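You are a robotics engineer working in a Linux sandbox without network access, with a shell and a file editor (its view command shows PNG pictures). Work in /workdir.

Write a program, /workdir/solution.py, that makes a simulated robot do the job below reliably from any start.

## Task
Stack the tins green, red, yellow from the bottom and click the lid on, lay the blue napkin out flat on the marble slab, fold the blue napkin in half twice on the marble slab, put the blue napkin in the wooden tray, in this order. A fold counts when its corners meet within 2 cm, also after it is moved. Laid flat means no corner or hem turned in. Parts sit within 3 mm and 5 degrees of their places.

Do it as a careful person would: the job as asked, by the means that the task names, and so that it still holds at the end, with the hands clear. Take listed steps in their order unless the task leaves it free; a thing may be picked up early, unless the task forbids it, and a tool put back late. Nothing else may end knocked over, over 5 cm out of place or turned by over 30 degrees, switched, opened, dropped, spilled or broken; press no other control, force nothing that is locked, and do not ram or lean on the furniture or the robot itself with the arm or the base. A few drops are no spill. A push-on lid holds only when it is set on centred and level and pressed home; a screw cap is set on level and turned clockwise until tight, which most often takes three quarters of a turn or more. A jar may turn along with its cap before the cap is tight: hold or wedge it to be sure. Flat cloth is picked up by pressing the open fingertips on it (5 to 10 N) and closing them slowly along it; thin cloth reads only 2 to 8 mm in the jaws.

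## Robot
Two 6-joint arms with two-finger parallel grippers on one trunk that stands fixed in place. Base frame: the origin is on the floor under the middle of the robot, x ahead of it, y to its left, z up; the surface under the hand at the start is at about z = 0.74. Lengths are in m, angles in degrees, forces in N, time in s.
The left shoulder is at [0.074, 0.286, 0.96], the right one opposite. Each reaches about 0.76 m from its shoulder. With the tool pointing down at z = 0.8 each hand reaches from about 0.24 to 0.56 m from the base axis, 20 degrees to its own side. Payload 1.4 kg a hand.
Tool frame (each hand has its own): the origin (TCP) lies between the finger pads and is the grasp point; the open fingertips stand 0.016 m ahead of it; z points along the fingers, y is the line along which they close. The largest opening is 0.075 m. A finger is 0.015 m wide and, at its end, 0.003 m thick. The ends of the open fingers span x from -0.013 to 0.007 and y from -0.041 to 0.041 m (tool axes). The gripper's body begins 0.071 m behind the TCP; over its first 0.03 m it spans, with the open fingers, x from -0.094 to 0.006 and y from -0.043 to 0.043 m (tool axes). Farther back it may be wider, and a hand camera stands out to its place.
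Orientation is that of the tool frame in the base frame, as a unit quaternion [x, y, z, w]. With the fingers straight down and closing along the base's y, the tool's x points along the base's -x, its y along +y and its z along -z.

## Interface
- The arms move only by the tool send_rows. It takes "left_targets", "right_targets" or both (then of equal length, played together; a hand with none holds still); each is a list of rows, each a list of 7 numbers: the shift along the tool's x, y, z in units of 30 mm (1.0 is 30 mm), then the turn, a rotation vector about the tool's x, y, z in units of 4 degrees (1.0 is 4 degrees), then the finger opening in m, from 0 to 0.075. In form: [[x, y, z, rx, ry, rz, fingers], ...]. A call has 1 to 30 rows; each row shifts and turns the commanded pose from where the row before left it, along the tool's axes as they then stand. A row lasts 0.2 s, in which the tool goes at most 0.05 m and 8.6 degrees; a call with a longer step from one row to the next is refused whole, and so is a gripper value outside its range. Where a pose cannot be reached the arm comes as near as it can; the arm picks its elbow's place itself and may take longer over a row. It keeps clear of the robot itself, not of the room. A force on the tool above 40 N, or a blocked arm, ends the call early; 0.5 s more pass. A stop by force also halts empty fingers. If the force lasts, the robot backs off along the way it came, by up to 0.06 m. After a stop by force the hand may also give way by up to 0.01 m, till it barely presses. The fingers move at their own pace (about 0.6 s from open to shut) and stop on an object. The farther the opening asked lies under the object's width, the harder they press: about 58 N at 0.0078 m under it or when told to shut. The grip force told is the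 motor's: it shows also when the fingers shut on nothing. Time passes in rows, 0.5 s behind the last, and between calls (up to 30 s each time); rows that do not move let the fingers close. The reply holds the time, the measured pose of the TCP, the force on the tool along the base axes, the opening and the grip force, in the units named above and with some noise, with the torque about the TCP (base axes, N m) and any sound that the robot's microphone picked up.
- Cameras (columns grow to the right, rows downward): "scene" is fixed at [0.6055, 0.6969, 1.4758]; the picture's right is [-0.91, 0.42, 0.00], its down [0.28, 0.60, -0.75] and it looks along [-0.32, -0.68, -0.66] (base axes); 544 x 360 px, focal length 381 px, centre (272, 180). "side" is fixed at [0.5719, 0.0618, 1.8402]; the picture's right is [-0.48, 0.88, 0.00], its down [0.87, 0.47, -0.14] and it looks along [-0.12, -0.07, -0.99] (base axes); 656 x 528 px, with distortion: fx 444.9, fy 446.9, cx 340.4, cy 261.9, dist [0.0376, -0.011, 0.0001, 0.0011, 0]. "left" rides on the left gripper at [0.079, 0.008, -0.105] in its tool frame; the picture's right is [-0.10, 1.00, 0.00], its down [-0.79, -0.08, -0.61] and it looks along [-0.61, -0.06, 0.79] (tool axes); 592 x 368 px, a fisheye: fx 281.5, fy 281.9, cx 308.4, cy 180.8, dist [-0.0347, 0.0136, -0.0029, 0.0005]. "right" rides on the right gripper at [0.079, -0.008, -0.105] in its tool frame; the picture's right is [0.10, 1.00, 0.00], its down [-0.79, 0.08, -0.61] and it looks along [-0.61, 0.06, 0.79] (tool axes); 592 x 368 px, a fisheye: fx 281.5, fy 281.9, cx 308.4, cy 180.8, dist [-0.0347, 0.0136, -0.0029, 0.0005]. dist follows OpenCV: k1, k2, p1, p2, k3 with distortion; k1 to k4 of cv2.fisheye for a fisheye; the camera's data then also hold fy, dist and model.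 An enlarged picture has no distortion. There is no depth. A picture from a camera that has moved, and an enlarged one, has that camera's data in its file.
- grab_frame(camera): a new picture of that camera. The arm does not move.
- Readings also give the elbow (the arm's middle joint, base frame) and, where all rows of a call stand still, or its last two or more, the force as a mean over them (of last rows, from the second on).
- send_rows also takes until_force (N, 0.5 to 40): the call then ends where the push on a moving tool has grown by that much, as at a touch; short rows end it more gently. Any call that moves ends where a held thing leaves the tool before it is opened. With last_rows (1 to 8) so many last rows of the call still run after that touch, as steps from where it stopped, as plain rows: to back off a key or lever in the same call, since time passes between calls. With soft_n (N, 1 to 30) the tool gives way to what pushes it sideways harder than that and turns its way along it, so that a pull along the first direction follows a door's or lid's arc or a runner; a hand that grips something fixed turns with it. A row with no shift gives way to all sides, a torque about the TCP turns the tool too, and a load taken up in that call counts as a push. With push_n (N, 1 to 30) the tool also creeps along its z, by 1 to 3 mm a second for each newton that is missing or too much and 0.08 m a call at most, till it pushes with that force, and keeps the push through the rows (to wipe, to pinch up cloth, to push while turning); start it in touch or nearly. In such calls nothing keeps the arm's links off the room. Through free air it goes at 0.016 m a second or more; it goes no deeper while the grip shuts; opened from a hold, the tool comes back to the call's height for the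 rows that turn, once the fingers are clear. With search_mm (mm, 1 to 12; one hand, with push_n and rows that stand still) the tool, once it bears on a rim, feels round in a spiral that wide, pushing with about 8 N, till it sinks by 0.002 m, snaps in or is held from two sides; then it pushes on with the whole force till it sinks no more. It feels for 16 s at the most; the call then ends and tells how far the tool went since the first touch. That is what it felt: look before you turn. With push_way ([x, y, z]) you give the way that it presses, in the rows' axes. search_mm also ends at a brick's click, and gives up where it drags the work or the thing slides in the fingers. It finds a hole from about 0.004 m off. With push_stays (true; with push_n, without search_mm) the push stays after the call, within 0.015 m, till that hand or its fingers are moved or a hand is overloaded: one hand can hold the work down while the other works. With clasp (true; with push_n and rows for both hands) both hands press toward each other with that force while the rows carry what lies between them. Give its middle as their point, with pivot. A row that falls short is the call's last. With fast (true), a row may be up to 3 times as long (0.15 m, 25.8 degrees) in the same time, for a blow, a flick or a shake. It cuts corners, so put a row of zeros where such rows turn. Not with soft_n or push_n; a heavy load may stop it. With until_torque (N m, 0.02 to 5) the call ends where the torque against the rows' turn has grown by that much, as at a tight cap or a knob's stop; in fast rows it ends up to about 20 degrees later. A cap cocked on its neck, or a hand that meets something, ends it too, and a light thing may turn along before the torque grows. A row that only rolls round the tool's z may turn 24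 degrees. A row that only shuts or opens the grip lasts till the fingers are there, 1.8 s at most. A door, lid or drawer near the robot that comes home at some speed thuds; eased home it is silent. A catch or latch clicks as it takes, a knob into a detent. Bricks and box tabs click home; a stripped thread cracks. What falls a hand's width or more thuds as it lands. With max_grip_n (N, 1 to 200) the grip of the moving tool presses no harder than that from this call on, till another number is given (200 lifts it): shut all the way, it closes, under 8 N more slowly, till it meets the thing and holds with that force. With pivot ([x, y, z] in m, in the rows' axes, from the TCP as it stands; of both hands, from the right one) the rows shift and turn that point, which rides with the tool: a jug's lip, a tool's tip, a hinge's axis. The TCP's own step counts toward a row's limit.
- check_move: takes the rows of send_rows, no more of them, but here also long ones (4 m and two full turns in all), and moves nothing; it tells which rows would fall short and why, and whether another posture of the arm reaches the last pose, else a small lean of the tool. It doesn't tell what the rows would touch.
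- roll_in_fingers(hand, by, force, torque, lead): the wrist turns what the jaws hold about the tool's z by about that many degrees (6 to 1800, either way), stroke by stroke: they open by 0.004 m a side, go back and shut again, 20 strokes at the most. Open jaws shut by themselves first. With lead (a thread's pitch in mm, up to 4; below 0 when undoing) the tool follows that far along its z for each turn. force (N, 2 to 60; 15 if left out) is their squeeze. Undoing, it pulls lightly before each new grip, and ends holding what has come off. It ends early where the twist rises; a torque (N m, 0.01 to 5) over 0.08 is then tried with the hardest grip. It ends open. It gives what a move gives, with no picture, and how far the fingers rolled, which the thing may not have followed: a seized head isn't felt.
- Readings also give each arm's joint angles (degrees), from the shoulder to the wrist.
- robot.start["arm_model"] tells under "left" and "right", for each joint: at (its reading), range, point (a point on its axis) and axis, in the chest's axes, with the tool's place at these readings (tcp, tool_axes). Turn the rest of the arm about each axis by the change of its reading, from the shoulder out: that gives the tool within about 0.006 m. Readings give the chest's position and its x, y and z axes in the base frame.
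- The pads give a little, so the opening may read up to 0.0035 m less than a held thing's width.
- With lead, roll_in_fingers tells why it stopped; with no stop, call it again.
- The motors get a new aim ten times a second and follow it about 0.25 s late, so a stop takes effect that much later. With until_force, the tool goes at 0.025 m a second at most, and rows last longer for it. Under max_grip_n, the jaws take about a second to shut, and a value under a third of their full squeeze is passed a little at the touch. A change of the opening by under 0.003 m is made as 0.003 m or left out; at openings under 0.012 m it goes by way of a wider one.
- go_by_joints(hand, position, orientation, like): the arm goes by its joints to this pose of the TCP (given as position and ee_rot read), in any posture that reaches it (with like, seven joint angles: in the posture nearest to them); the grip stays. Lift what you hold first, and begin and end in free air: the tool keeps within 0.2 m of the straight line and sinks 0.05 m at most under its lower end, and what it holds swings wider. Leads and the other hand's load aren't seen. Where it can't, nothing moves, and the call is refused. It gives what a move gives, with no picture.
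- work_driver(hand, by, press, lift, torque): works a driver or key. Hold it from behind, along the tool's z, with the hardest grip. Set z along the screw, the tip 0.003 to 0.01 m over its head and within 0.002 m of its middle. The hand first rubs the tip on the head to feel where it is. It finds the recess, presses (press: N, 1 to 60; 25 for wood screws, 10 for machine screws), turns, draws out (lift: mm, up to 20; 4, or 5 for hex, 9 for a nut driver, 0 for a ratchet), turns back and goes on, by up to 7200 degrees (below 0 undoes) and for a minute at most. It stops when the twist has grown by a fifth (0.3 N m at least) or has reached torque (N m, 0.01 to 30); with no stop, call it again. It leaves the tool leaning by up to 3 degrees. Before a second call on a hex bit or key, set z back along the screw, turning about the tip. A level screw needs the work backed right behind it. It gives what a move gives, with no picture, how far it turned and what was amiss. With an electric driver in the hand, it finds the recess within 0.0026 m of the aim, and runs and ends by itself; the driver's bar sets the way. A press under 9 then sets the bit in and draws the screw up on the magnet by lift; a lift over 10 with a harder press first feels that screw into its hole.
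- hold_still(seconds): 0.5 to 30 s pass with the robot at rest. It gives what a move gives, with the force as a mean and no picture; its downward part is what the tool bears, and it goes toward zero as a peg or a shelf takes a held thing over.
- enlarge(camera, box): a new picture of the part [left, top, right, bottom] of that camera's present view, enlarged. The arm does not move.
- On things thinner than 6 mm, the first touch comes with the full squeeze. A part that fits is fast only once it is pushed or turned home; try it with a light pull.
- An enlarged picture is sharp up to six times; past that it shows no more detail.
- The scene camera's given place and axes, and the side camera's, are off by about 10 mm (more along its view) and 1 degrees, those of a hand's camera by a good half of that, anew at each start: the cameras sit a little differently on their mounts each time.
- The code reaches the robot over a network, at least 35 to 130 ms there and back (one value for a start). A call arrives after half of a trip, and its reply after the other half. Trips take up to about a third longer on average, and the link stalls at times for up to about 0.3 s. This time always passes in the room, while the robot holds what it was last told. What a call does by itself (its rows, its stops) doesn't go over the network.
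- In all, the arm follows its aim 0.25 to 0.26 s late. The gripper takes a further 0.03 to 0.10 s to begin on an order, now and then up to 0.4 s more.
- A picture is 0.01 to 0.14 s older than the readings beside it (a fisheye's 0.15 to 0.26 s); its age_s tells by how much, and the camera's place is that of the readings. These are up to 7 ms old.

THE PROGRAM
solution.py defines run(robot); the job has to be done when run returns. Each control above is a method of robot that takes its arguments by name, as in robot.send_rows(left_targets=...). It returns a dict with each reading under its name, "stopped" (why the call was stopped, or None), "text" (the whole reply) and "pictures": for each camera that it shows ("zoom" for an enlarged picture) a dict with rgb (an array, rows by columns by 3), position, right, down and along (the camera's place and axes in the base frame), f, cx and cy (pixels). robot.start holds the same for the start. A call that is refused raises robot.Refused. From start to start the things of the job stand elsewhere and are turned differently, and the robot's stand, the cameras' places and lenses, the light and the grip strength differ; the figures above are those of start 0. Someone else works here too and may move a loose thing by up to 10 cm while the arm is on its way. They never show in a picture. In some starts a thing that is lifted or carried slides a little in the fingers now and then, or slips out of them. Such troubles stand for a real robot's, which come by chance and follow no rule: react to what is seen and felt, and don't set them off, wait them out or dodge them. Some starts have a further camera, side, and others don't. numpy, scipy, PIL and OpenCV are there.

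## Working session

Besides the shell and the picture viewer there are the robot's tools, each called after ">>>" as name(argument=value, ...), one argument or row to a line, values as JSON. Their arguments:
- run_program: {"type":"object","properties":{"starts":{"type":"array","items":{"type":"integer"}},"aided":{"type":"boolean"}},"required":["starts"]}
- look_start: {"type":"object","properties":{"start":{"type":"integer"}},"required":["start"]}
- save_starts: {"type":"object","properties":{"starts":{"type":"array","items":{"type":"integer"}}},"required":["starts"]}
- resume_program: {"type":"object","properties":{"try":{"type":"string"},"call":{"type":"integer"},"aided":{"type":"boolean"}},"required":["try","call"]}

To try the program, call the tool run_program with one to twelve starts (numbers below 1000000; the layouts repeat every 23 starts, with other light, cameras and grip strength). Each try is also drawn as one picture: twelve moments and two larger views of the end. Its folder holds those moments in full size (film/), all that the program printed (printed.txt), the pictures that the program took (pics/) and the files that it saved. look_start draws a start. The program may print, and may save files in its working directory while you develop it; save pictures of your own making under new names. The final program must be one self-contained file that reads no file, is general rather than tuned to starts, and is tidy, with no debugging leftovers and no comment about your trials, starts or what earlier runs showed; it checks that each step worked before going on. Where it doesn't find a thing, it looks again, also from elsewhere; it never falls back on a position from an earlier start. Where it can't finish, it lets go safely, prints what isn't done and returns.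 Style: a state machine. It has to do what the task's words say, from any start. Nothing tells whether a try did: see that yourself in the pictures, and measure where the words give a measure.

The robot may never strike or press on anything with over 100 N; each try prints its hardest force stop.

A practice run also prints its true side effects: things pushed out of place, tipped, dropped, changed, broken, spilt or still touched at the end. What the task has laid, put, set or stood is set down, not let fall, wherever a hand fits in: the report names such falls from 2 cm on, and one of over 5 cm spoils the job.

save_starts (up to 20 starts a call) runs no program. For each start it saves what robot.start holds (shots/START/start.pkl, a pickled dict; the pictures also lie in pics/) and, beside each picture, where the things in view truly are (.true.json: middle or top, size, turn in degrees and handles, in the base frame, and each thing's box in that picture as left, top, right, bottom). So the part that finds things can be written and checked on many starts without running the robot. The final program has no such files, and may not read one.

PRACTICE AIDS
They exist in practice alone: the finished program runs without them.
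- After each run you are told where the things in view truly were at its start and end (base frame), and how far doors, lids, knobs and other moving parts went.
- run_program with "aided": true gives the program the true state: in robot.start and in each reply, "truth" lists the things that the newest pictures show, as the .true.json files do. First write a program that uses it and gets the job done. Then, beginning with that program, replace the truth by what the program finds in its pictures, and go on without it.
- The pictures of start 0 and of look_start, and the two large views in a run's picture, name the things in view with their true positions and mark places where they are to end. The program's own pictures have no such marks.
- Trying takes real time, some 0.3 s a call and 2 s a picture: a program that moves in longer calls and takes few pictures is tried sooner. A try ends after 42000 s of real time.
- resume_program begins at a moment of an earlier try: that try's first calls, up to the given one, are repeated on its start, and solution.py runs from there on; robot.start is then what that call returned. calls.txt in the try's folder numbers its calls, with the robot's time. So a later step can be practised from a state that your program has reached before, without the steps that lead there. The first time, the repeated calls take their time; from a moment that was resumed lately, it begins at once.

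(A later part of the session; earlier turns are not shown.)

```bash
cd /workdir && cat src/e_napkin.py
```

```text
# Ways of a pinched hem, as distance from the edge that it is to meet and height.
Z_FOLD = np.array([[-0.035, 0.305], [0, 0.285], [0.06, 0.255], [0.12, 0.2], [0.21, 0.09], [0.15, 0.11], [0.09, 0.085], [0.028, 0.02]])
FLIP_FOLD = np.array([[0.27, 0.04], [0.235, 0.085], [0.17, 0.12], [0.105, 0.085], [0.06, 0.045], [0.029, 0.022]])


def within_reach(middle, sides, reach):
    """Draws a point between the hands towards the robot till neither hand is farther than reach from its arm's foot."""
    limits = [arm.chain.foot[0] + np.sqrt(reach ** 2 - (middle + side - arm.chain.foot)[1] ** 2) for arm, side in sides.items()]
    return np.r_[min(middle[0], *limits), middle[1:]]


class Napkin:
    """The napkin: how it lies, and how it is spread, folded and put away."""

    def __init__(self, rig):
        self.rig, self.hands = rig, ClothHands(rig)
        self.cloth, self.tray = None, None

    @property
    def bench(self):
        """The near middle of the place, in reach of both arms, where the napkin is spread."""
        x, y, z = self.rig.slab.centre
        return np.array([max(x - 0.13, 0.29), y - 0.12, z])

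    @property
    def home(self):
        """Where the middle of the flat napkin belongs: on the slab, its near hem not too close to be pinched."""
        x, y, z = self.rig.slab.centre
        return np.array([max(x, min(x + 0.022, 0.39)), y, z])

    # ------------------------------------------------------------ looking

    def ground(self, centre, reach):
        plan = Plan(centre, reach, 0.001)
        plan.points = self.rig.on_surface(plan.points)
        return plan

    def observe(self, centre, radius=0.21):
        """Looks with a free hand till all of the napkin has been seen, but for the end that the right hand may hold."""
        rig, holders, views = self.rig, self.hands.holders, []
        arm = rig.left if holders else rig.nearer(centre)
        if not holders:
            rig.rest(rig.other(arm))
        hidden = disc(centre, radius)
        while len(hidden) > 3 and len(views) < 4:
            views.append(rig.go_look(arm, rig.on_surface(np.r_[hidden, ring(centre, radius)])))
            for top, width in (post for name, post in rig.posts.items() if name == "lid"):
                views[-1].cover(np.r_[ring(top, width + 0.004), ring(rig.on_surface(top), width + 0.004)])
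            self.cloth = Cloth(self.ground(centre, 0.3), views)
            centre, hidden = self.cloth.centre, self.cloth.hidden
            if holders:
                hidden = hidden[hidden[:, 1] > self.cloth.outline[:, 1].max() - 0.15]

    def search(self):
        """Finds the napkin where it was last seen, or else round the slab."""
        slab = self.rig.slab.centre
        zones = [slab + [0.1, -0.32, 0], slab, self.bench + 0.2 * AHEAD, slab + [0.1, 0.3, 0], slab + [0, -0.55, 0]]
        for zone in zones if self.cloth is None else [self.cloth.centre, *zones]:
            with contextlib.suppress(Setback):
                return self.observe(zone)
        raise Setback("the napkin is nowhere in sight")

    def locate_tray(self):
        """Finds the tray where it was last seen, or else round the slab."""
        rig = self.rig
        zones = [rig.slab.centre + [x, y, 0] for x, y in ((0.1, 0.32), (0.2, 0.3), (0, 0.36), (0.1, -0.32))]
        for zone in zones if self.tray is None else [self.tray.centre, *zones]:
            zone = at_height(zone, rig.table + TRAY_HEIGHT)
            for _ in range(2):
                view = rig.go_look(rig.nearer(zone), disc(zone, 0.19))
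                score, tray = find_tray(view, zone)
                if score > 0.55 and view.shows(tray.outline(4)).mean() > 0.8:
                    self.tray = tray
                    return
                zone = tray.centre if score > 0.3 else zone
        raise Setback("the wooden tray is not in sight")

    def drift(self, arm, corner, edges):
        """How far a corner, with its edges in these directions, lies from where a holding hand expects it."""
        cloth = Cloth(self.ground(corner, 0.15), [self.rig.look(arm, ring(corner, 0.11))])
        found = cloth.corner_near(corner, edges)
        if found is None:
            raise Setback("a corner of the lower layer is not in its place")
        return found - corner

    def shows_near_hem(self):
        right, left = self.cloth.near_hem()
        return 0.26 < norm(left - right) < 0.335 and self.cloth.share > 0.45

    def has_shape(self, depth, width, slack):
        """Whether the napkin is a rectangle of these measures, with all of its corners out."""
        corners = self.cloth.corners()
        sides = np.roll(corners, -1, 0) - corners
        border = (corners + np.linspace(0, 1, 12)[:, None, None] * sides).reshape(-1, 3)
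        return np.abs(norm(sides) - [depth, width] * 2).max() < slack and self.cloth.gaps(border).max() < slack

    def is_nearly_flat(self):
        return self.cloth.share > 0.85 and self.has_shape(NAPKIN_SIDE, NAPKIN_SIDE, 0.07)

    def is_flat(self):
        return self.has_shape(0.308, 0.308, 0.012)

    def is_on_slab(self):
        return self.rig.slab.beyond(self.cloth.outline).max() < 0.003

    def is_halved(self):
        return self.has_shape(0.152, 0.308, 0.025)

    def is_quartered(self):
        return self.has_shape(0.154, 0.154, 0.025)

    def is_in_tray(self):
        return self.tray is not None and self.tray.beyond(self.cloth.outline).max() < 0

    # ------------------------------------------------------------ spreading

    def best_bite(self, arm, costs, keenness):
        """The bite at the point of the outline where these costs and those of the pinch are least."""
        cloth = self.cloth
        costs = costs + 30 * np.maximum(arm.distance(cloth.outline) - 0.6, 0)
        options = [(costs[i], Bite(cloth.outline[i], cloth.inward[i], keenness)) for i in np.argsort(costs)[:45:3]]
        return min(options, key=lambda option: option[0] + self.hands.plan_pinches({arm: option[1]})[1])[1]

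    def corner_bite(self, arm):
        """A bite on a hem beside what looks most like a free corner."""
        cloth = self.cloth
        merits = 3 * cloth.cornerness + 8 * norm(cloth.outline - cloth.centre)
        tips = merits == ndimage.maximum_filter1d(merits, 21, mode="wrap")
        costs = (50 * np.abs(cdist(cloth.outline, cloth.outline[tips]) - 0.03) - merits[tips]).min(1)
        return self.best_bite(arm, costs - cloth.hemness, 0.7)

    def fetch(self):
        """Brings the napkin into the right arm's reach."""
        arm = self.rig.left
        self.rig.rest(self.rig.right)
        self.hands.pinch({arm: self.corner_bite(arm)})
        self.hands.carry({arm: [arm.tip + 0.15 * UP, self.rig.slab.centre + 0.36 * UP, self.bench + [0.08, 0, 0.04]]})
        self.hands.release([arm])

    def draw_out(self):
        """Lets the napkin hang from the right hand and drags it out to the right, so that a corner trails."""
        rig, arm, slab = self.rig, self.rig.right, self.rig.slab.centre
        start = np.array([self.bench[0] + 0.08, slab[1] + (0.1 if slab[1] < 0.09 else -0.1), slab[2] + 0.42])
        end = rig.on_surface(start - 0.55 * LEFT) + 0.03 * UP
        rig.rest(rig.left)
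        self.hands.pinch({arm: self.corner_bite(arm)})
        self.hands.carry({arm: [arm.tip + 0.15 * UP, at_height((arm.tip + start) / 2, start[2] - 0.01), *drape(start, end)]})
        self.observe(end + 0.31 * LEFT, 0.15)

    def stretch(self):
        """Takes a hem well up from the trailing corner with the left hand and lays the napkin away, folded askew."""
        rig, cloth = self.rig, self.cloth
        spokes = norm(cloth.outline - cloth.outline[norm(cloth.outline - rig.right.tip).argmax()])
        self.hands.pinch({rig.left: self.best_bite(rig.left, 25 * np.abs(spokes - 0.13) - 1.5 * cloth.hemness, 1.0)})
        span = norm(rig.left.tip - rig.right.tip) + 0.02
        sides = {rig.left: span / 2 * LEFT, rig.right: -span / 2 * LEFT}
        end = within_reach(self.bench + 0.28 * AHEAD + 0.04 * UP, sides, 0.7)
        way = drape(self.bench + 0.27 * UP, end)
        self.hands.carry({arm: [arm.tip + 0.12 * UP, *way + side] for arm, side in sides.items()})
        self.hands.release(sides)
        self.observe(end + [-0.1, 0.04, 0], 0.23)

    def put_down(self):
        """Lowers whatever the hands still hold onto the bench and lets go."""
        hands = self.hands
        hands.holders = [arm for arm in hands.holders if hands.holds_cloth(arm)]
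        if hands.holders:
            try:
                middle = np.mean([arm.tip for arm in hands.holders], axis=0)
                if middle[2] > self.bench[2] + 0.07:
                    for arm in set(self.rig.arms) - set(hands.holders):
                        self.rig.rest(arm)
                    hands.carry({arm: [arm.tip - middle + self.bench + [0.12, 0, 0.04]] for arm in hands.holders})
            finally:
                hands.release(hands.holders)

    # ------------------------------------------------------------ laying flat and folding

    def take_near_hem(self, goal):
        """Pinches the near hem with both hands; returns their offsets from its middle once it runs across, and the twist to that."""
        rig = self.rig
        right, left = self.cloth.near_hem()
        along = unit(level(left - right))
        inward, twist = np.cross(along, UP), np.pi / 2 - bearing(along)
        plans = []
        for insets in itertools.product((0.038, 0.052, 0.066), repeat=2):
            bites = {rig.left: Bite(left - insets[0] * along, inward), rig.right: Bite(right + insets[1] * along, inward)}
            sides = {arm: (bite.edge - (left + right) / 2) @ along * LEFT for arm, bite in bites.items()}
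            goals = {arm: (goal + side, twist) for arm, side in sides.items()}
            plans.append((self.hands.plan_pinches(bites, goals)[1] + 20 * sum(insets), bites, goals, sides))
        _, bites, goals, sides = min(plans, key=lambda plan: plan[0])
        self.hands.pinch(bites, goals)
        return sides, twist

    def lay_flat(self):
        """Lets the napkin hang by its near hem beyond the slab and draws it out towards the robot."""
        slab = self.rig.slab.centre
        end = self.home - (NAPKIN_SIDE / 2 - 0.03) * AHEAD + 0.028 * UP
        taut = (NAPKIN_SIDE + 0.015) / norm(np.subtract(*self.cloth.near_hem()))
        sides, twist = self.take_near_hem(end)
        top = within_reach(slab + 0.26 * AHEAD + 0.31 * UP, sides, 0.74)
        way = np.array([top, *drape(top - 0.05 * UP, end + 0.03 * AHEAD), end])
        self.hands.carry({arm: [arm.tip + 0.14 * UP, *way + taut * side] for arm, side in sides.items()}, twist, 0.9, 0.02)
        self.hands.release(sides)
        self.observe(slab, 0.23)

    def skew(self):
        """The turn that would set the flat napkin square to the slab."""
        near_right, far_right, far_left, near_left = self.cloth.corners()
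        return wrap(self.rig.slab.yaw - bearing(far_right + far_left - near_right - near_left), np.pi / 2)

    def centre(self):
        """Slides the flat napkin to the middle of the slab."""
        self.hands.slide(self.cloth.corners().mean(0), self.home, self.skew(), 0.05)
        self.observe(self.rig.slab.centre, 0.23)

    def scrape(self):
        """Slides the side with the worst corner off the slab and back, so that the slab's edge turns out what is tucked under."""
        slab, corners = self.rig.slab.centre, self.cloth.corners()
        gaps = self.cloth.gaps(corners)
        outward = np.sign((corners[gaps.argmax()] - slab)[0]) * AHEAD
        beyond = slab + min(0.065 + max(1.7 * gaps.max(), 0.04), 0.17) * outward
        self.hands.slide(corners.mean(0), beyond, self.skew())
        self.hands.slide(beyond, self.home, 0.0, 0.1)
        self.observe(slab, 0.23)

    def halve(self, bites, end, onward, twist):
        """Lifts the napkin by its middle line till both halves hang, and draws them down together towards an end."""
        middle = np.mean([bite.middle for bite in bites.values()], axis=0)
        sides = {arm: yawed(twist) @ (bite.middle - middle) for arm, bite in bites.items()}
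        top = end - 0.22 * onward + 0.165 * UP
        way = np.array([top, *drape(top - 0.025 * UP, end + 0.018 * UP, 1.6)])
        self.hands.pinch(bites)
        self.hands.carry({arm: [arm.tip + 0.16 * UP, *way + side] for arm, side in sides.items()}, twist, 0.9, 0.015)
        self.hands.release(sides)
        self.observe(end - 0.06 * onward, 0.1 + 0.05 * len(bites))

    def fold_once(self):
        rig = self.rig
        near_right, far_right, far_left, near_left = self.cloth.corners()
        right, left = (near_right + far_right) / 2, (near_left + far_left) / 2
        along = unit(left - right)
        bites = {rig.left: Bite.astride(left - 0.05 * along, np.cross(along, UP)),
                 rig.right: Bite.astride(right + 0.05 * along, np.cross(along, UP))}
        self.halve(bites, self.home - 0.1 * AHEAD, -AHEAD, np.pi / 2 - bearing(along))

    def fold_twice(self):
        rig = self.rig
        near_right, far_right, far_left, near_left = corners = self.cloth.corners()
        along, arm = unit(near_left + far_left - near_right - far_right), rig.nearer(corners.mean(0))
        rig.rest(rig.other(arm))
        self.halve({arm: Bite.astride(corners.mean(0), along)}, rig.slab.centre + 0.08 * LEFT, LEFT, np.pi / 2 - bearing(along))

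    def put_away(self):
        """Takes the packet by the edge that faces the tray and draws it in over the rim."""
        rig, tray = self.rig, self.tray
        onward = max(tray.outward(np.arange(4)), key=lambda out: out @ (tray.centre - rig.slab.centre))
        corners = self.cloth.corners()
        edge = max((corners + np.roll(corners, 1, 0)) / 2, key=lambda middle: middle @ onward)
        bite, arm = Bite(edge, unit(corners.mean(0) - edge), depth=0.034), rig.nearer(tray.centre)
        end = at_height(tray.centre + (norm(corners.mean(0) - edge) - bite.depth) * onward, rig.table + TRAY_FLOOR + 0.025)
        twist = wrap(bearing(onward) - bearing(-bite.inward))
        rig.rest(rig.other(arm))
        self.hands.pinch({arm: bite}, {arm: (end, twist)})
        way = end + np.array([[-0.24, 0.025], [-0.15, 0.04], [-0.05, 0.04], [0, 0]]) @ [onward, UP]
        way = way[(way - arm.tip) @ onward >= min((end - arm.tip) @ onward, 0)]
        self.hands.carry({arm: [arm.tip + 0.03 * UP + 0.01 * onward, *way]}, twist, 0.7, 0.015)
        self.hands.release([arm])
        self.observe(tray.centre, 0.16)
```

```bash
cd /workdir && cat src/f_job.py && cat dev/x.sh && cat dev/clothhooks.py && cat exp/s2.py 2>/dev/null || cat dev/exp/s2.py
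```

```text
# ---------------------------------------------------------------- the job

class Job:
    """The state machine: each state is a method that returns the name of the next one."""

    def __init__(self, robot):
        self.rig = Rig(robot)
        self.tiffin = Tiffin(self.rig)
        self.napkin = Napkin(self.rig)
        self.state = "calibrate"
        self.folds, self.scrapes = None, 0
        self.visits = collections.Counter()

    def calibrate(self):
        self.rig.locate_slab()
        self.rig.calibrate()
        return "find_parts"

    def find_parts(self):
        if self.tiffin.next is None:
            return "find_napkin"
        self.tiffin.survey()
        return "move_part"

    def move_part(self):
        self.tiffin.move_next()
        return "move_part" if self.tiffin.next else "find_napkin"

    def find_napkin(self):
        self.napkin.search()
        return self.next_for_napkin()

    def next_for_napkin(self):
        """The state that follows from how the napkin lies; a fold only counts after the step before it did."""
        napkin, folds, self.folds = self.napkin, self.folds, None
        if napkin.is_flat():
            self.folds = 0 if napkin.is_on_slab() else None
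            return "fold_once" if napkin.is_on_slab() else "centre"
        if folds in (0, 1) and napkin.is_halved():
            self.folds = 1
            return "fold_twice"
        if folds in (1, 2) and napkin.is_quartered():
            self.folds = 2
            return "done" if napkin.is_in_tray() else "put_away"
        if napkin.is_nearly_flat() and self.scrapes < 2:
            return "scrape"
        if napkin.shows_near_hem():
            return "lay_flat"
        return "draw_out" if self.rig.right.distance(napkin.cloth.outline).min() < 0.62 else "fetch"

    def fetch(self):
        self.napkin.fetch()
        return "find_napkin"

    def draw_out(self):
        self.napkin.draw_out()
        return "stretch"

    def stretch(self):
        self.napkin.stretch()
        return self.next_for_napkin()

    def lay_flat(self):
        self.scrapes = 0
        self.napkin.lay_flat()
        return self.next_for_napkin()

    def scrape(self):
        self.scrapes += 1
        self.napkin.scrape()
        return self.next_for_napkin()

    def centre(self):
        self.napkin.centre()
        return self.next_for_napkin()

    def fold_once(self):
        self.napkin.fold_once()
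        return self.next_for_napkin()

    def fold_twice(self):
        self.napkin.fold_twice()
        return self.next_for_napkin()

    def put_away(self):
        self.napkin.locate_tray()
        self.napkin.put_away()
        return self.next_for_napkin()

    def make_safe(self):
        self.tiffin.put_back()
        self.napkin.put_down()

    def step(self):
        try:
            self.state = getattr(self, self.state)()
        except (Setback, self.rig.robot.Refused) as setback:
            self.note(setback)
            self.state = {"calibrate": "calibrate", "find_parts": "find_parts", "move_part": "find_parts"}.get(self.state, "find_napkin")
            with contextlib.suppress(Setback, self.rig.robot.Refused):
                self.make_safe()

    def note(self, setback):
        pass

    def run(self):
        while self.state != "done" and self.visits[self.state] < (12 if self.state in ("move_part", "change_grip") else 7):
            self.visits[self.state] += 1
            self.step()


def run(robot):
    Job(robot).run()
#!/bin/bash
cd /workdir; dev/mkexp.sh src/*.py dev/hooks.py dev/jobhooks.py dev/clothhooks.py "$@"
def quick(robot,run,n,base=0):
    job=restore(robot,run,n); SPY.n=base
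    job.__dict__.setdefault('scrapes',0)
    for a in job.rig.arms: a.read(robot.start); a.aim=a.angles; a.jaw=a.opening if a.opening>0.008 else 0.0
    return job
def nap(tag=''):
    t=tru('blue napkin'); c=np.array(t['own_corners']); log('NAP',tag,(c*1e3).round().astype(int).tolist(),'open',t['lies_open'],'top',t['top_z'],'jaws',[round(SPY.last[h+'_opening']*1e3,1) for h in HANDS if h+'_opening' in SPY.last]); return c
def desc(p): return f"yaw {np.degrees(bearing(-(turn_onto(p[:3, 2], -UP) @ p[:3, 0]))):.0f} z {p[:3,2].round(2)}"
def close_up(rig,arm,r=0.06): rig.snapshot(arm,ring(arm.tip,r))
def script(f,*ck):
    global run
    def run(robot):
        job=quick(robot,*ck)
        try: f(job,job.rig,ClothHands(job.rig))
        except Exception: log(traceback.format_exc())
        log('END')
_wrap(ClothHands,'draw_together',lambda h,r,p,w,f:log('  drawn',w,f,[(a.name,a.opening,((a.tip-q[:3,3])*1e3).round().tolist()) for a,q in p.items()]))
LASTN={}
def _ci(c,r,plan,views): LASTN['views']=list(views)
_wrap(Cloth,'__init__',_ci)
def _dump():
    os.makedirs('n',exist_ok=True); pickle.dump(LASTN['d'],open(f"n/{LASTN['d']['n']:04d}.pkl",'wb'))
def _obs(n,r,centre,*a):
    c=n.cloth; im=np.zeros(c.plan.points.shape,np.uint8)
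    for v in LASTN['views'][::-1]:
        s=v.shows(c.plan.points); im[s]=v.sample(c.plan.points).clip(0,255)[s]
    t=SPY.truth.get('blue napkin'); sl=n.rig.slab; tc=None
    if t: tc=sl.centre+(np.array(t['own_corners'])-SPY.truth['marble slab']['top'])@yawed(sl.yaw).T
    who=[f.name for f in traceback.extract_stack() if f.name not in('g','_obs')][-1]
    LASTN['d']=dict(n=SPY.n,who=who,im=cv2.imencode('.png',im)[1],centre=c.plan.points.mean((0,1)),c=c.centre,outline=c.outline,hem=c.near_hem(),true=tc,open=t and t['lies_open'],bites=[],slab=sl.__dict__); _dump()
    log('  seen',who,len(LASTN['views']),'share',round(c.share,2),'hem',norm(np.diff(c.near_hem(),axis=0)).round(3),'open',t and t['lies_open'])
_wrap(Napkin,'observe',_obs)
_pinch=ClothHands.pinch
def _pn(h,bites,goals=None):
    if 'd' in LASTN: LASTN['d']['bites']+=[(b.edge,b.inward) for b in bites.values()]; _dump()
    _pinch(h,bites,goals)
ClothHands.pinch=_pn
FILM=False
_follow=Rig.follow
def _fo(rig,routes,pace=0.03):
    r=np.array(list(routes.values())[0])
    if FILM and traceback.extract_stack()[-2].name=='carry' and r[:,2,3].max()>1.0:
        j=r[:,2,3].argmax()+1; _follow(rig,{a:q[:j] for a,q in routes.items()},pace)
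        fixed('scene',np.mean([a.tip for a in routes],0)-0.16*UP,0.21,'hang'); routes={a:q[j:] for a,q in routes.items()}
    _follow(rig,routes,pace)
Rig.follow=_fo
Cloth.__getstate__=lambda c:{k:v for k,v in c.__dict__.items()}
Plan.__getstate__=lambda p:{**p.__dict__,'points':p.points.astype(np.float32)}
def _shape(j,r,*a):
    c=j.napkin.cloth
    try:
        co=c.corners(); sides=np.roll(co,-1,0)-co; m=lambda x:(np.array(x)*1e3).round().astype(int).tolist()
        s=['sides',m(norm(sides)),'cg',m(c.gaps(co)),'eg',m(c.gaps((co+np.linspace(0.1,.9,12)[:,None,None]*sides).reshape(-1,3)).max())]
        if 'blue napkin' in SPY.truth: tc=np.array(tru('blue napkin')['own_corners']); s+=['true',m(norm(np.roll(tc,-1,0)-tc)),m(norm(tc[:2]-tc[2:])),tru('blue napkin')['lies_open']]
        log('  SHAPE',j.state,'->',r,*s)
        if j.folds and 'blue napkin' in SPY.truth: nap()
    except Exception as e: log('  SHAPE',e)
_wrap(Job,'next_for_napkin',_shape)
_wrap(Napkin,'drift',lambda n,r,a,c,e:log('  drift',a.name,(r*1e3).round()))
LIMIT=2400
def _lim(j,r):
    if time.time()-SPY.t0>LIMIT and j.folds is None: raise TimeoutError('dev limit')
_wrap(Job,'step',_lim)
def pics(h,r,arms):
    arms=list(arms)
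    for a in arms: fixed('scene',PRE[a]-0.02*UP,0.09,'after')
    nap('released')
PRE={}
_rel=ClothHands.release
def rel_(h,arms):
    for a in arms: PRE[a]=a.tip; fixed('scene',a.tip-0.02*UP,0.09,'before'); log(a.name,a.tip,desc(a.pose))
    nap('held'); _rel(h,arms); pics(h,None,arms)
ClothHands.release=rel_
def f(job,rig,hands):
    job.state='scrape'
    while job.state in ('scrape','centre','fold_once','fold_twice','put_away'): job.step()
script(f,'035_start7',326,326)
def _fo2(rig,routes,pace=0.03):
    _follow(rig,routes,pace)
    if traceback.extract_stack()[-2].name=='carry' and list(routes)[0].tip[2]>0.88: fixed('scene',np.mean([a.tip for a in routes],0)-0.08*UP,0.06+0.05*len(routes),'hang'); nap('hang')
Rig.follow=_fo2
```

```bash
cd /workdir && cat src/c_rig.py
```

```text
# ---------------------------------------------------------------- the arms

# Balls that wrap the hand: x, y, z from the shut fingertips, the share of the opening that adds to y, and the radius.
HAND_BALLS = np.array([[x, side * y, z, side / 2, radius]
                       for x, y, z, radius in [(-0.003, 0.001, -0.012, 0.012), (-0.014, 0.003, -0.042, 0.021),
                                               (-0.015, 0.008, -0.078, 0.025), (-0.07, 0.008, -0.078, 0.025)]
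                       for side in (-1, 1)] + [[0.083, 0, -0.128, 0, 0.025], [-0.044, 0, -0.11, 0, 0.05]])
ARM_RADII = np.r_[HAND_BALLS[:, 4], 0.045, 0.045, 0.05, 0.045, 0.045, 0.055, 0.045, 0.045, 0.055]
NO_ARM = np.zeros((len(ARM_RADII), 3))
OPEN_FINGERTIPS = np.array([[0.0064, -0.039, -0.001], [0.0064, 0.039, -0.001]])
FINGER_SHAPE = np.array([[0.009, -0.002, 0.002], [0.009, 0.006, 0.002], [-0.008, -0.002, 0.002],
                         [-0.06, -0.002, -0.085], [0.004, -0.002, -0.085], [0.004, 0.03, -0.085]])
PALM_SHAPE = np.array(list(itertools.product((-0.094, 0.008), (-0.046, 0.046), (-0.08, -0.117))))


def arms_apart(balls, others):
    squares = np.sum(balls ** 2, -1)[..., None] + np.sum(others ** 2, -1)[..., None, :] - 2 * balls @ np.swapaxes(others, -1, -2)
    return (np.sqrt(np.abs(squares)) - ARM_RADII[:, None] - ARM_RADII).min((-1, -2))


class Arm:
    """One arm: its readings, what it was last told, and how its true pose differs from the read one."""

    # Spreads of the calibrated errors: joint zeros, sag per N m, the camera's mount and the arm's.
    SPREAD = np.r_[np.radians([0.6, 0.6, 0.6, 3, 2.5, 3]), np.radians([0.01, 0.04, 0.04, 0.3, 0.3, 0.3]),
                   [0.008] * 3, np.radians([0.5] * 3), [0.004] * 3, np.radians([0.3, 1.0, 0.1])]
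    SAG = np.radians([0, 0.14, 0, 0.35, 0.7, 0])
    PLAY = np.radians(0.12)

    def __init__(self, name, start):
        self.name = name
        chest = pose(np.array(start["chest axes"]).T, start["chest position"])
        self.chain = Chain(start["arm_model"][name], chest)
        self.lens = View(start["pictures"][name])
        self.mount = inverse(self.chain.tool) @ self.lens.frame
        self.errors = np.zeros(len(self.SPREAD))
        self.play = np.zeros(6)
        self.balance = np.ones(3, np.float32)
        self.read(start)
        self.aim = self.angles
        self.jaw = self.opening

    def read(self, reply):
        axes = Rotation.from_quat(reply[self.name + "_ee_rot"]).as_matrix()
        self.angles = self.chain.solve(pose(axes, reply[self.name + "_position"] + TIP_AHEAD * axes[:, 2]))[0]
        self.opening = float(np.clip(reply[self.name + "_opening"], 0, JAW_OPEN))
        self.squeeze = reply[self.name + "_finger_force"]
        self.force = np.array(reply.get(self.name + "_mean force", reply[self.name + "_wrist_force"]))

    def _bend(self, angles, errors):
        """True minus read joint angles."""
        hand = self.chain.forward(angles) @ np.array([-0.04, 0, -0.12, 1])
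        return errors[:6] + (self.SAG + errors[6:12]) * self.chain.torques(angles, hand[..., :3], -10 * UP)

    def _stand(self, errors):
        """How the whole arm is displaced; the readings are about right in the home posture."""
        home = self.chain.forward(self.chain.home + self._bend(self.chain.home, errors))
        return shifted(small_pose(errors[18:]), self.chain.tool[:3, 3]) @ pose(np.eye(3), -home[:3, 3])

    def true_pose(self, angles, errors=None, play=None):
        errors = self.errors if errors is None else errors
        bent = angles + self._bend(angles, errors) + (self.play if play is None else play)
        return self._stand(errors) @ self.chain.forward(bent)

    def camera_in_hand(self, errors=None):
        errors = self.errors if errors is None else errors
        return self.mount @ small_pose(errors[12:18])

    def solve(self, target):
        """The joint readings at which the hand truly has a pose, and the degrees of room there."""
        angles, room = self.chain.solve(inverse(self._stand(self.errors)) @ target)
        angles = angles - self._bend(angles, self.errors) - self.play
        return angles, np.minimum(self.chain.solve(self.chain.forward(angles))[1], room + 2)

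    @property
    def pose(self):
        return self.true_pose(self.angles)

    @property
    def tip(self):
        return self.pose[:3, 3]

    def outward(self, point):
        return bearing(point - self.chain.foot)

    def distance(self, point):
        return norm(level(point - self.chain.foot))

    def balls(self, angles, opening=None):
        """The middles of balls with ARM_RADII that wrap the arm, from the fingertips to the shoulder."""
        points, axes = self.chain.joints(angles)
        shoulder, elbow, knuckle, wrist = np.moveaxis(points[..., 1:5, :], -2, 0)
        motor = wrist - 0.06 * self.chain.signs[4] * axes[..., 4, :]
        limbs = np.stack([motor, wrist, *np.linspace(knuckle, elbow, 4), *np.linspace(elbow, shoulder, 4)[1:]], -2)
        hand = HAND_BALLS[:, :3] + HAND_BALLS[:, 3:4] * [0, self.opening if opening is None else opening, 0]
        return np.concatenate([apply(self.true_pose(angles), hand), limbs], -2)


class Rig:
    """Both arms with their cameras, and what they have to keep clear of."""

    def __init__(self, robot):
        self.robot = robot
        self.arms = self.left, self.right = [Arm(name, robot.start) for name in HANDS]
        self.slab = None
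        self.posts = {"mast": (2 * UP, 0.04)}
        self.sounds = ""
        self.random = np.random.default_rng(0)

    def other(self, arm):
        return self.right if arm is self.left else self.left

    def nearer(self, point):
        return min(self.arms, key=lambda arm: arm.distance(point))

    @property
    def table(self):
        return TABLE_HEIGHT if self.slab is None else self.slab.centre[2] - SLAB_THICKNESS

    def on_surface(self, points):
        return at_height(points, self.table + SLAB_THICKNESS * (self.slab.beyond(level(points)) < 0))

    # ------------------------------------------------------------ keeping clear

    def clearance(self, arm, angles, opening=JAW_OPEN, ignore=(), other_balls=None):
        """The least distance of the arm from the table, the robot and the upright things in posts."""
        balls, other = arm.balls(angles, opening), self.other(arm)
        others = other.balls(other.angles) if other_balls is None else other_balls
        hand, both_radii = slice(len(HAND_BALLS)), ARM_RADII[:, None] + ARM_RADII
        trunk_edge = arm.chain.foot + [0.11, 0, -0.05]
        gaps = [(balls[..., 4:, 2] - ARM_RADII[4:]).min(-1) - self.table - TRAY_HEIGHT + 0.004,
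                arms_apart(balls, others),
                (norm(balls[..., hand, None, :] - balls[..., None, -3:, :]) - both_radii[hand, -3:]).min((-1, -2)) - 0.015,
                (norm(np.maximum(balls - trunk_edge, 0)[..., ::2]) - ARM_RADII)[..., :-3].min(-1)]
        for name, (top, radius) in self.posts.items():
            if name not in ignore:
                beside, above = norm(level(balls - top)) - radius, balls[..., 2] - top[2]
                gaps.append((np.hypot(np.maximum(beside, 0), np.maximum(above, 0)) - ARM_RADII).min(-1))
        return np.min(gaps, axis=0)

    def strain(self, arm, targets, opening, ignore=(), other_balls=None):
        """A cost for poses: small in easy reach, infinite out of reach or too close to something."""
        angles, room = arm.solve(targets)
        clear = self.clearance(arm, angles, opening, ignore, other_balls)
        cost = np.maximum(12 - room, 0) / 12 + np.maximum(0.025 - clear, 0) / 0.025
        return np.where((room > 2) & (clear > 0.004), cost, np.inf)

    @staticmethod
    def cheapest_route(arm, options, costs, start):
        """Picks one pose from each row of options so that costs and joint travel are least; returns poses and cost."""
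        totals, previous, choices = np.zeros(1), arm.solve(start)[0][None], []
        for angles, cost in zip(arm.solve(options)[0], costs):
            ways = totals + 10 * cdist(angles, previous, "sqeuclidean")
            totals, previous = ways.min(1) + cost, angles
            choices.append(ways.argmin(1))
        picks = [totals.argmin()]
        for choice in choices[:0:-1]:
            picks.insert(0, choice[picks[0]])
        return options[np.arange(len(options)), picks], totals.min()

    # ------------------------------------------------------------ moving

    def note(self, reply):
        for arm in self.arms:
            arm.read(reply)
        self.sounds += " ".join(line for line in reply["text"].splitlines() if line.startswith("heard"))

    def wait(self, seconds=0.5):
        self.note(self.robot.hold_still(seconds=seconds))

    def send(self, tracks, jaws=None):
        """Plays one list of joint aims per arm, a row each."""
        rows = {}
        for arm, track in tracks.items():
            poses = arm.chain.forward(np.array([arm.aim, *track])) @ pose(np.eye(3), -TIP_AHEAD * UP)
            steps = inverse(poses[:-1]) @ poses[1:]
            openings = np.broadcast_to((jaws or {}).get(arm, arm.jaw), len(track))
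            rows[arm] = np.c_[steps[:, :3, 3] / 0.03, np.degrees(rotvec_of(steps[:, :3, :3])) / 4, openings]
        for first in range(0, len(track), 30):
            reply = self.robot.send_rows(**{arm.name + "_targets": rows[arm][first:first + 30].tolist() for arm in rows})
            self.note(reply)
            for arm, track in tracks.items():
                arm.aim, arm.jaw = track[:first + 30][-1], rows[arm][:first + 30][-1, 6]
            if reply["stopped"] or "out of reach" in reply["text"]:
                for arm in tracks:
                    arm.aim = arm.angles
                raise Setback(f"the arm was stopped: {reply['stopped'] or 'out of reach'}")

    def swing(self, goals, pace=0.045):
        """Moves arms straight in joint space."""
        count = 1
        while True:
            tracks = {arm: np.linspace(arm.aim, goal, count + 1) for arm, goal in goals.items()}
            steps = [gap(arm.chain.forward(track[:-1]), arm.chain.forward(track[1:])) for arm, track in tracks.items()]
            excess = max(max(way.max() / pace, angle.max() / 8) for way, angle in steps)
            if excess <= 1:
                return self.send({arm: track[1:] for arm, track in tracks.items()})
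            count = int(np.ceil(count * excess))

    def follow(self, routes, pace=0.03):
        """Moves hands together along straight lines through lists of poses; pace is in metres a row."""
        routes = {arm: np.array([arm.true_pose(arm.aim), *route]) for arm, route in routes.items()}
        needs = [np.maximum(way / pace, angle / 7) for way, angle in (gap(r[:-1], r[1:]) for r in routes.values())]
        counts = np.maximum(np.ceil(np.max(needs, axis=0)), 1).astype(int)
        tracks = {}
        for arm, route in routes.items():
            poses = np.concatenate([blend(a, b, np.arange(1, n + 1) / n) for a, b, n in zip(route, route[1:], counts)])
            angles, room = arm.solve(poses)
            if room.min() < -12:
                raise Setback(f"the {arm.name} arm cannot follow its way")
            tracks[arm] = np.clip(angles, *arm.chain.limits.T)
        self.send(tracks)

    def go(self, arm, target, pace=0.03):
        self.follow({arm: [target]}, pace)

    def travel(self, arm, target, opening=JAW_OPEN):
        """Takes an empty hand to a pose, by a detour if something is in the way."""
        goal, widest = arm.solve(target)[0], max(opening, arm.opening)
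        arm.jaw = opening
        need = min(0.025, self.clearance(arm, np.array([arm.angles, goal]), widest).min() - 0.003)
        if self.clearance(arm, np.linspace(arm.angles, goal, 25), widest).min() < need:
            middle = (arm.angles + goal) / 2
            vias = middle + self.random.normal(size=(200, 6)) * np.linspace(0.1, 0.6, 200)[:, None]
            vias, room = arm.chain.solve(arm.chain.forward(vias))
            vias = vias[room > 3]
            ways = np.concatenate([np.linspace(arm.angles, vias, 14), np.linspace(vias, goal, 14)])
            clear = self.clearance(arm, ways, widest).min(0)
            if clear.max() < min(need, 0.003):
                raise Setback(f"no free way for the {arm.name} arm")
            self.swing({arm: vias[np.argmax(np.minimum(clear, need) - 0.002 * norm(vias - middle))]})
        self.swing({arm: goal})

    def settle(self, targets, within=0.001, tries=8):
        """Nudges the aims until the joints' friction and sag no longer keep the hands off their poses."""
        for _ in range(tries):
            aims = {}
            for arm, target in targets.items():
                way, angle = gap(arm.pose, target)
                if way > within or angle > 1.0:
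                    aims[arm] = arm.aim + np.clip(arm.solve(target)[0] - arm.angles, -0.03, 0.03)
            if not aims:
                break
            self.swing(aims)

    def press(self, forces, rows=2):
        """Shifts the aims so that the soft joints add these forces at the fingertips."""
        self.send({arm: np.linspace(arm.aim, arm.aim + arm.chain.torques(arm.angles, arm.tip, force) / JOINT_STIFFNESS, rows + 1)[1:]
                   for arm, force in forces.items()})

    def set_jaws(self, openings):
        self.send({arm: [arm.aim] for arm in openings}, openings)

    def rest_pose(self, arm):
        side = np.sign(arm.chain.foot[1])
        return hand_pose(at_height(arm.chain.foot + 0.27 * heading(0.7 * side), 1.03), 0.7 * side, 0.4)

    def rest(self, arm):
        if gap(arm.pose, self.rest_pose(arm))[0] > 0.03:
            self.travel(arm, self.rest_pose(arm))

    # ------------------------------------------------------------ looking

    def sight(self, arm, poses, points):
        """Which points the camera would see, past its open fingers and the other arm, from hand poses."""
        cameras = poses @ arm.camera_in_hand()
        local = apply(inverse(cameras), points)
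        across, down = np.moveaxis(local[..., :2] / np.maximum(local[..., 2:], 1e-3), -1, 0)
        past_fingers = (down < -0.16 + 0.7 * np.clip(np.abs(across) - 0.35, 0, 0.6)) | ((np.abs(across) < 0.18) & (down < 0.2))
        other = self.other(arm)
        eyes = cameras[..., None, :3, 3]
        balls = other.balls(other.angles) - eyes
        rays = unit(points - eyes)
        along = np.maximum(rays @ np.swapaxes(balls, -1, -2), 0)
        past_arm = (norm(balls)[..., None, :] ** 2 - along ** 2 > ARM_RADII ** 2)[..., 2:].all(-1)
        return past_fingers & past_arm & (np.abs(across) < 1.0) & (down > -1.05)

    def lookouts(self, arm, middle, heights, count=6000):
        """Reachable, clear hand poses around a point, and their joint angles."""
        random = self.random.uniform
        swing = arm.outward(middle) + random(-0.7, 0.7, count)
        tips = at_height(arm.chain.foot + random(0.15, 0.62, (count, 1)) * heading(swing), self.table + random(*heights, count))
        poses = hand_pose(tips, swing + random(-1.8, 1.8, count), random(0, 0.9, count), swing + random(-1.2, 1.2, count))
        poses = poses[(arm.chain.solve(poses)[1] > 7) & (tips[:, 0] > 0.24) & (np.abs(swing) < 1.2)]
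        angles = arm.solve(poses)[0]
        clear = self.clearance(arm, angles) > 0.03
        return poses[clear], angles[clear]

    def go_look(self, arm, points, steepness=1.0, away_from=None):
        """Takes an open hand to where its camera sees the points at about that sine of slope, and returns the view."""
        poses, angles = self.lookouts(arm, points.mean(0), (0.14, 0.45))
        eyes = (poses @ arm.camera_in_hand())[:, :3, 3]
        score = (4 * self.sight(arm, poses, points).mean(1) - 2 * np.abs(unit(eyes[:, None] - points)[..., 2] - steepness).mean(1)
                 - 0.05 * np.abs(angles - arm.angles).max(1))
        if away_from is not None:
            score += 3 * np.minimum(norm(eyes - away_from), 0.2)
        best = np.argsort(-score)[:30]
        direct = self.clearance(arm, np.linspace(arm.angles, angles[best], 12)[2:]).min(0) > 0.025
        for choice in best[np.argsort(-score[best] - 0.3 * direct)][::10]:
            with contextlib.suppress(Setback):
                self.travel(arm, poses[choice])
                return self.look(arm, points)
        raise Setback(f"the {arm.name} arm cannot get to where it would see")

    def snapshot(self, arm, points):
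        """An enlarged picture from a hand's camera that takes in the points, with the robot masked out."""
        self.wait()
        lens = arm.lens
        lens.frame = arm.pose @ arm.camera_in_hand()
        pixels = np.clip(lens.project(points), [60, 0], lens.size - [60, 0])
        low = np.minimum(pixels.min(0), lens.size - 100)
        box = np.r_[low, np.maximum(pixels.max(0), low + [100, 40])]
        view = View(self.robot.enlarge(camera=arm.name, box=[int(v) for v in box])["pictures"]["zoom"], arm.balance)
        view.frame = lens.frame
        view.cover(apply(arm.pose, PALM_SHAPE))
        for side in (-1, 1):
            view.cover(apply(arm.pose, (FINGER_SHAPE + [0, arm.opening / 2, 0]) * [1, side, 1]))
        other = self.other(arm)
        for middle, radius in zip(other.balls(other.angles), ARM_RADII):
            view.cover(middle + ring(0, radius) @ turn_onto(UP, middle - view.eye).T)
        return view

    def register(self, arm, view, spread, doubts):
        """Corrects a view's pose, and the arm's play with it, by the slab's edges; returns those edges."""
        def camera(play):
            return arm.true_pose(arm.angles, play=play) @ arm.camera_in_hand()

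        for doubt in doubts:
            edges = slab_edges(view, self.slab, doubt)
            arm.play = least_squares(lambda play: np.r_[edge_misfit(camera(play), edges, self.slab), play / spread],
                                     np.zeros(6), loss="soft_l1", x_scale=0.01).x
            view.frame = camera(arm.play)
        return edges

    def look(self, arm, points):
        arm.play = np.zeros(6)
        view = self.snapshot(arm, points)
        self.register(arm, view, Arm.PLAY, [0.02])
        return view

    # ------------------------------------------------------------ calibrating

    def locate_slab(self):
        """Finds the slab roughly, from the hands' present places or else from others."""
        for swing in (None, 0.0, -0.6, 0.6):
            if swing is not None:
                self.swing({arm: arm.solve(hand_pose(at_height(arm.chain.foot + 0.27 * heading(swing), 1.0), swing, 0.25))[0]
                            for arm in self.arms})
            cameras = HANDS + ("scene",)
            views = [View(self.robot.grab_frame(camera=name)["pictures"][name]) for name in cameras]
            score, slab = max((find_slab(view) for view in views), key=lambda found: found[0])
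            if score > 0.45:
                self.slab = slab
                return
        raise Setback("the marble slab is not in sight")

    def measure_fingertips(self, arm):
        """Holds the open fingers in front of the slab and returns the rays to their tips."""
        poses, angles = self.lookouts(arm, self.slab.centre, (0.12, 0.2))
        eyes = (poses @ arm.camera_in_hand())[:, None, :3, 3]
        rays = unit(apply(poses, OPEN_FINGERTIPS) - eyes)
        behind = eyes + rays * (self.slab.centre[2] - eyes[..., 2:]) / np.minimum(rays[..., 2:], -0.01)
        order = np.argsort(self.slab.beyond(behind).max(1) + 0.02 * np.abs(angles - arm.angles).max(1))
        for choice in order[:40:10]:
            self.travel(arm, poses[choice])
            tips = apply(arm.pose, OPEN_FINGERTIPS)
            view = self.snapshot(arm, apply(arm.pose, ring(0, 0.058)))
            rays = find_fingertips(view, view.project(tips))
            if rays is not None:
                return rays
        raise Setback(f"the {arm.name} fingertips cannot be made out")

    def sight_slab(self, arm, count=10):
        """Views the slab from postures that differ much; returns joint angles, view and edge rays for each."""
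        outline = self.slab.outline(8)
        poses, angles = self.lookouts(arm, self.slab.centre, (0.12, 0.35))
        seen = self.sight(arm, poses, outline).mean(1)
        good = seen >= min(0.6, np.percentile(seen, 90))
        poses, angles, chosen = poses[good], angles[good], [seen[good].argmax()]
        weights = np.array([2, 2, 1.5, 2, 2, 0.7])
        while len(chosen) < count:
            chosen.append(norm((angles[:, None] - angles[chosen]) * weights).min(1).argmax())
        sightings = []
        while chosen:
            nearest = min(chosen, key=lambda i: np.abs(angles[i] - arm.angles).max())
            chosen.remove(nearest)
            self.travel(arm, poses[nearest])
            view = self.snapshot(arm, Square(self.slab.centre, self.slab.yaw, SLAB_SIDE + 0.08).outline(4))
            edges = self.register(arm, view, 0.06, [0.13, 0.05, 0.012])
            arm.play = np.zeros(6)
            if len(set(edges[:, 0])) >= 3:
                sightings.append((arm.angles, view, edges))
        if len(sightings) < 6:
            raise Setback(f"the {arm.name} camera saw too little of the slab")
        return list(zip(*sightings))

    def calibrate(self):
        """Fits both arms' errors and the slab's place to views of the slab and of the fingertips."""
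        angles, views, edges, tips = {}, {}, {}, {}
        for arm in self.arms:
            self.rest(self.other(arm))
            angles[arm], views[arm], edges[arm] = self.sight_slab(arm)
            tips[arm] = self.measure_fingertips(arm)
        spread = np.r_[0.05, 0.05, 0.003, 0.1, Arm.SPREAD, Arm.SPREAD]

        def unpack(values):
            values = values * spread
            slab = Square(self.slab.centre + values[:3], self.slab.yaw + values[3], SLAB_SIDE)
            return slab, dict(zip(self.arms, values[4:].reshape(2, -1)))

        def cameras(arm, errors):
            return arm.true_pose(np.array(angles[arm]), errors[arm]) @ arm.camera_in_hand(errors[arm])

        def misfit(values):
            slab, errors = unpack(values)
            parts = [values]
            for arm in self.arms:
                rays = unit(apply(inverse(arm.camera_in_hand(errors[arm])), OPEN_FINGERTIPS))
                parts.append((rays - tips[arm]).ravel() / 0.002)
                parts += [edge_misfit(camera, seen, slab) / 2 for camera, seen in zip(cameras(arm, errors), edges[arm])]
            return np.concatenate(parts)

        values = np.zeros(len(spread))
        for doubt in (0.015, 0.006, 0.004):
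            values = least_squares(misfit, values, loss="soft_l1", max_nfev=25, ftol=1e-4).x
            slab, errors = unpack(values)
            for arm in self.arms:
                for view, camera in zip(views[arm], cameras(arm, errors)):
                    view.frame = camera
                edges[arm] = [slab_edges(view, slab, doubt) for view in views[arm]]
        if np.median(np.abs(misfit(values))) > 0.7 or min(sum(map(len, edges[arm])) for arm in self.arms) < 500:
            raise Setback("the views of the slab do not agree")
        self.slab = slab
        for arm in self.arms:
            arm.errors = errors[arm]
            arm.balance = arm.balance * white_balance(views[arm], slab)
```

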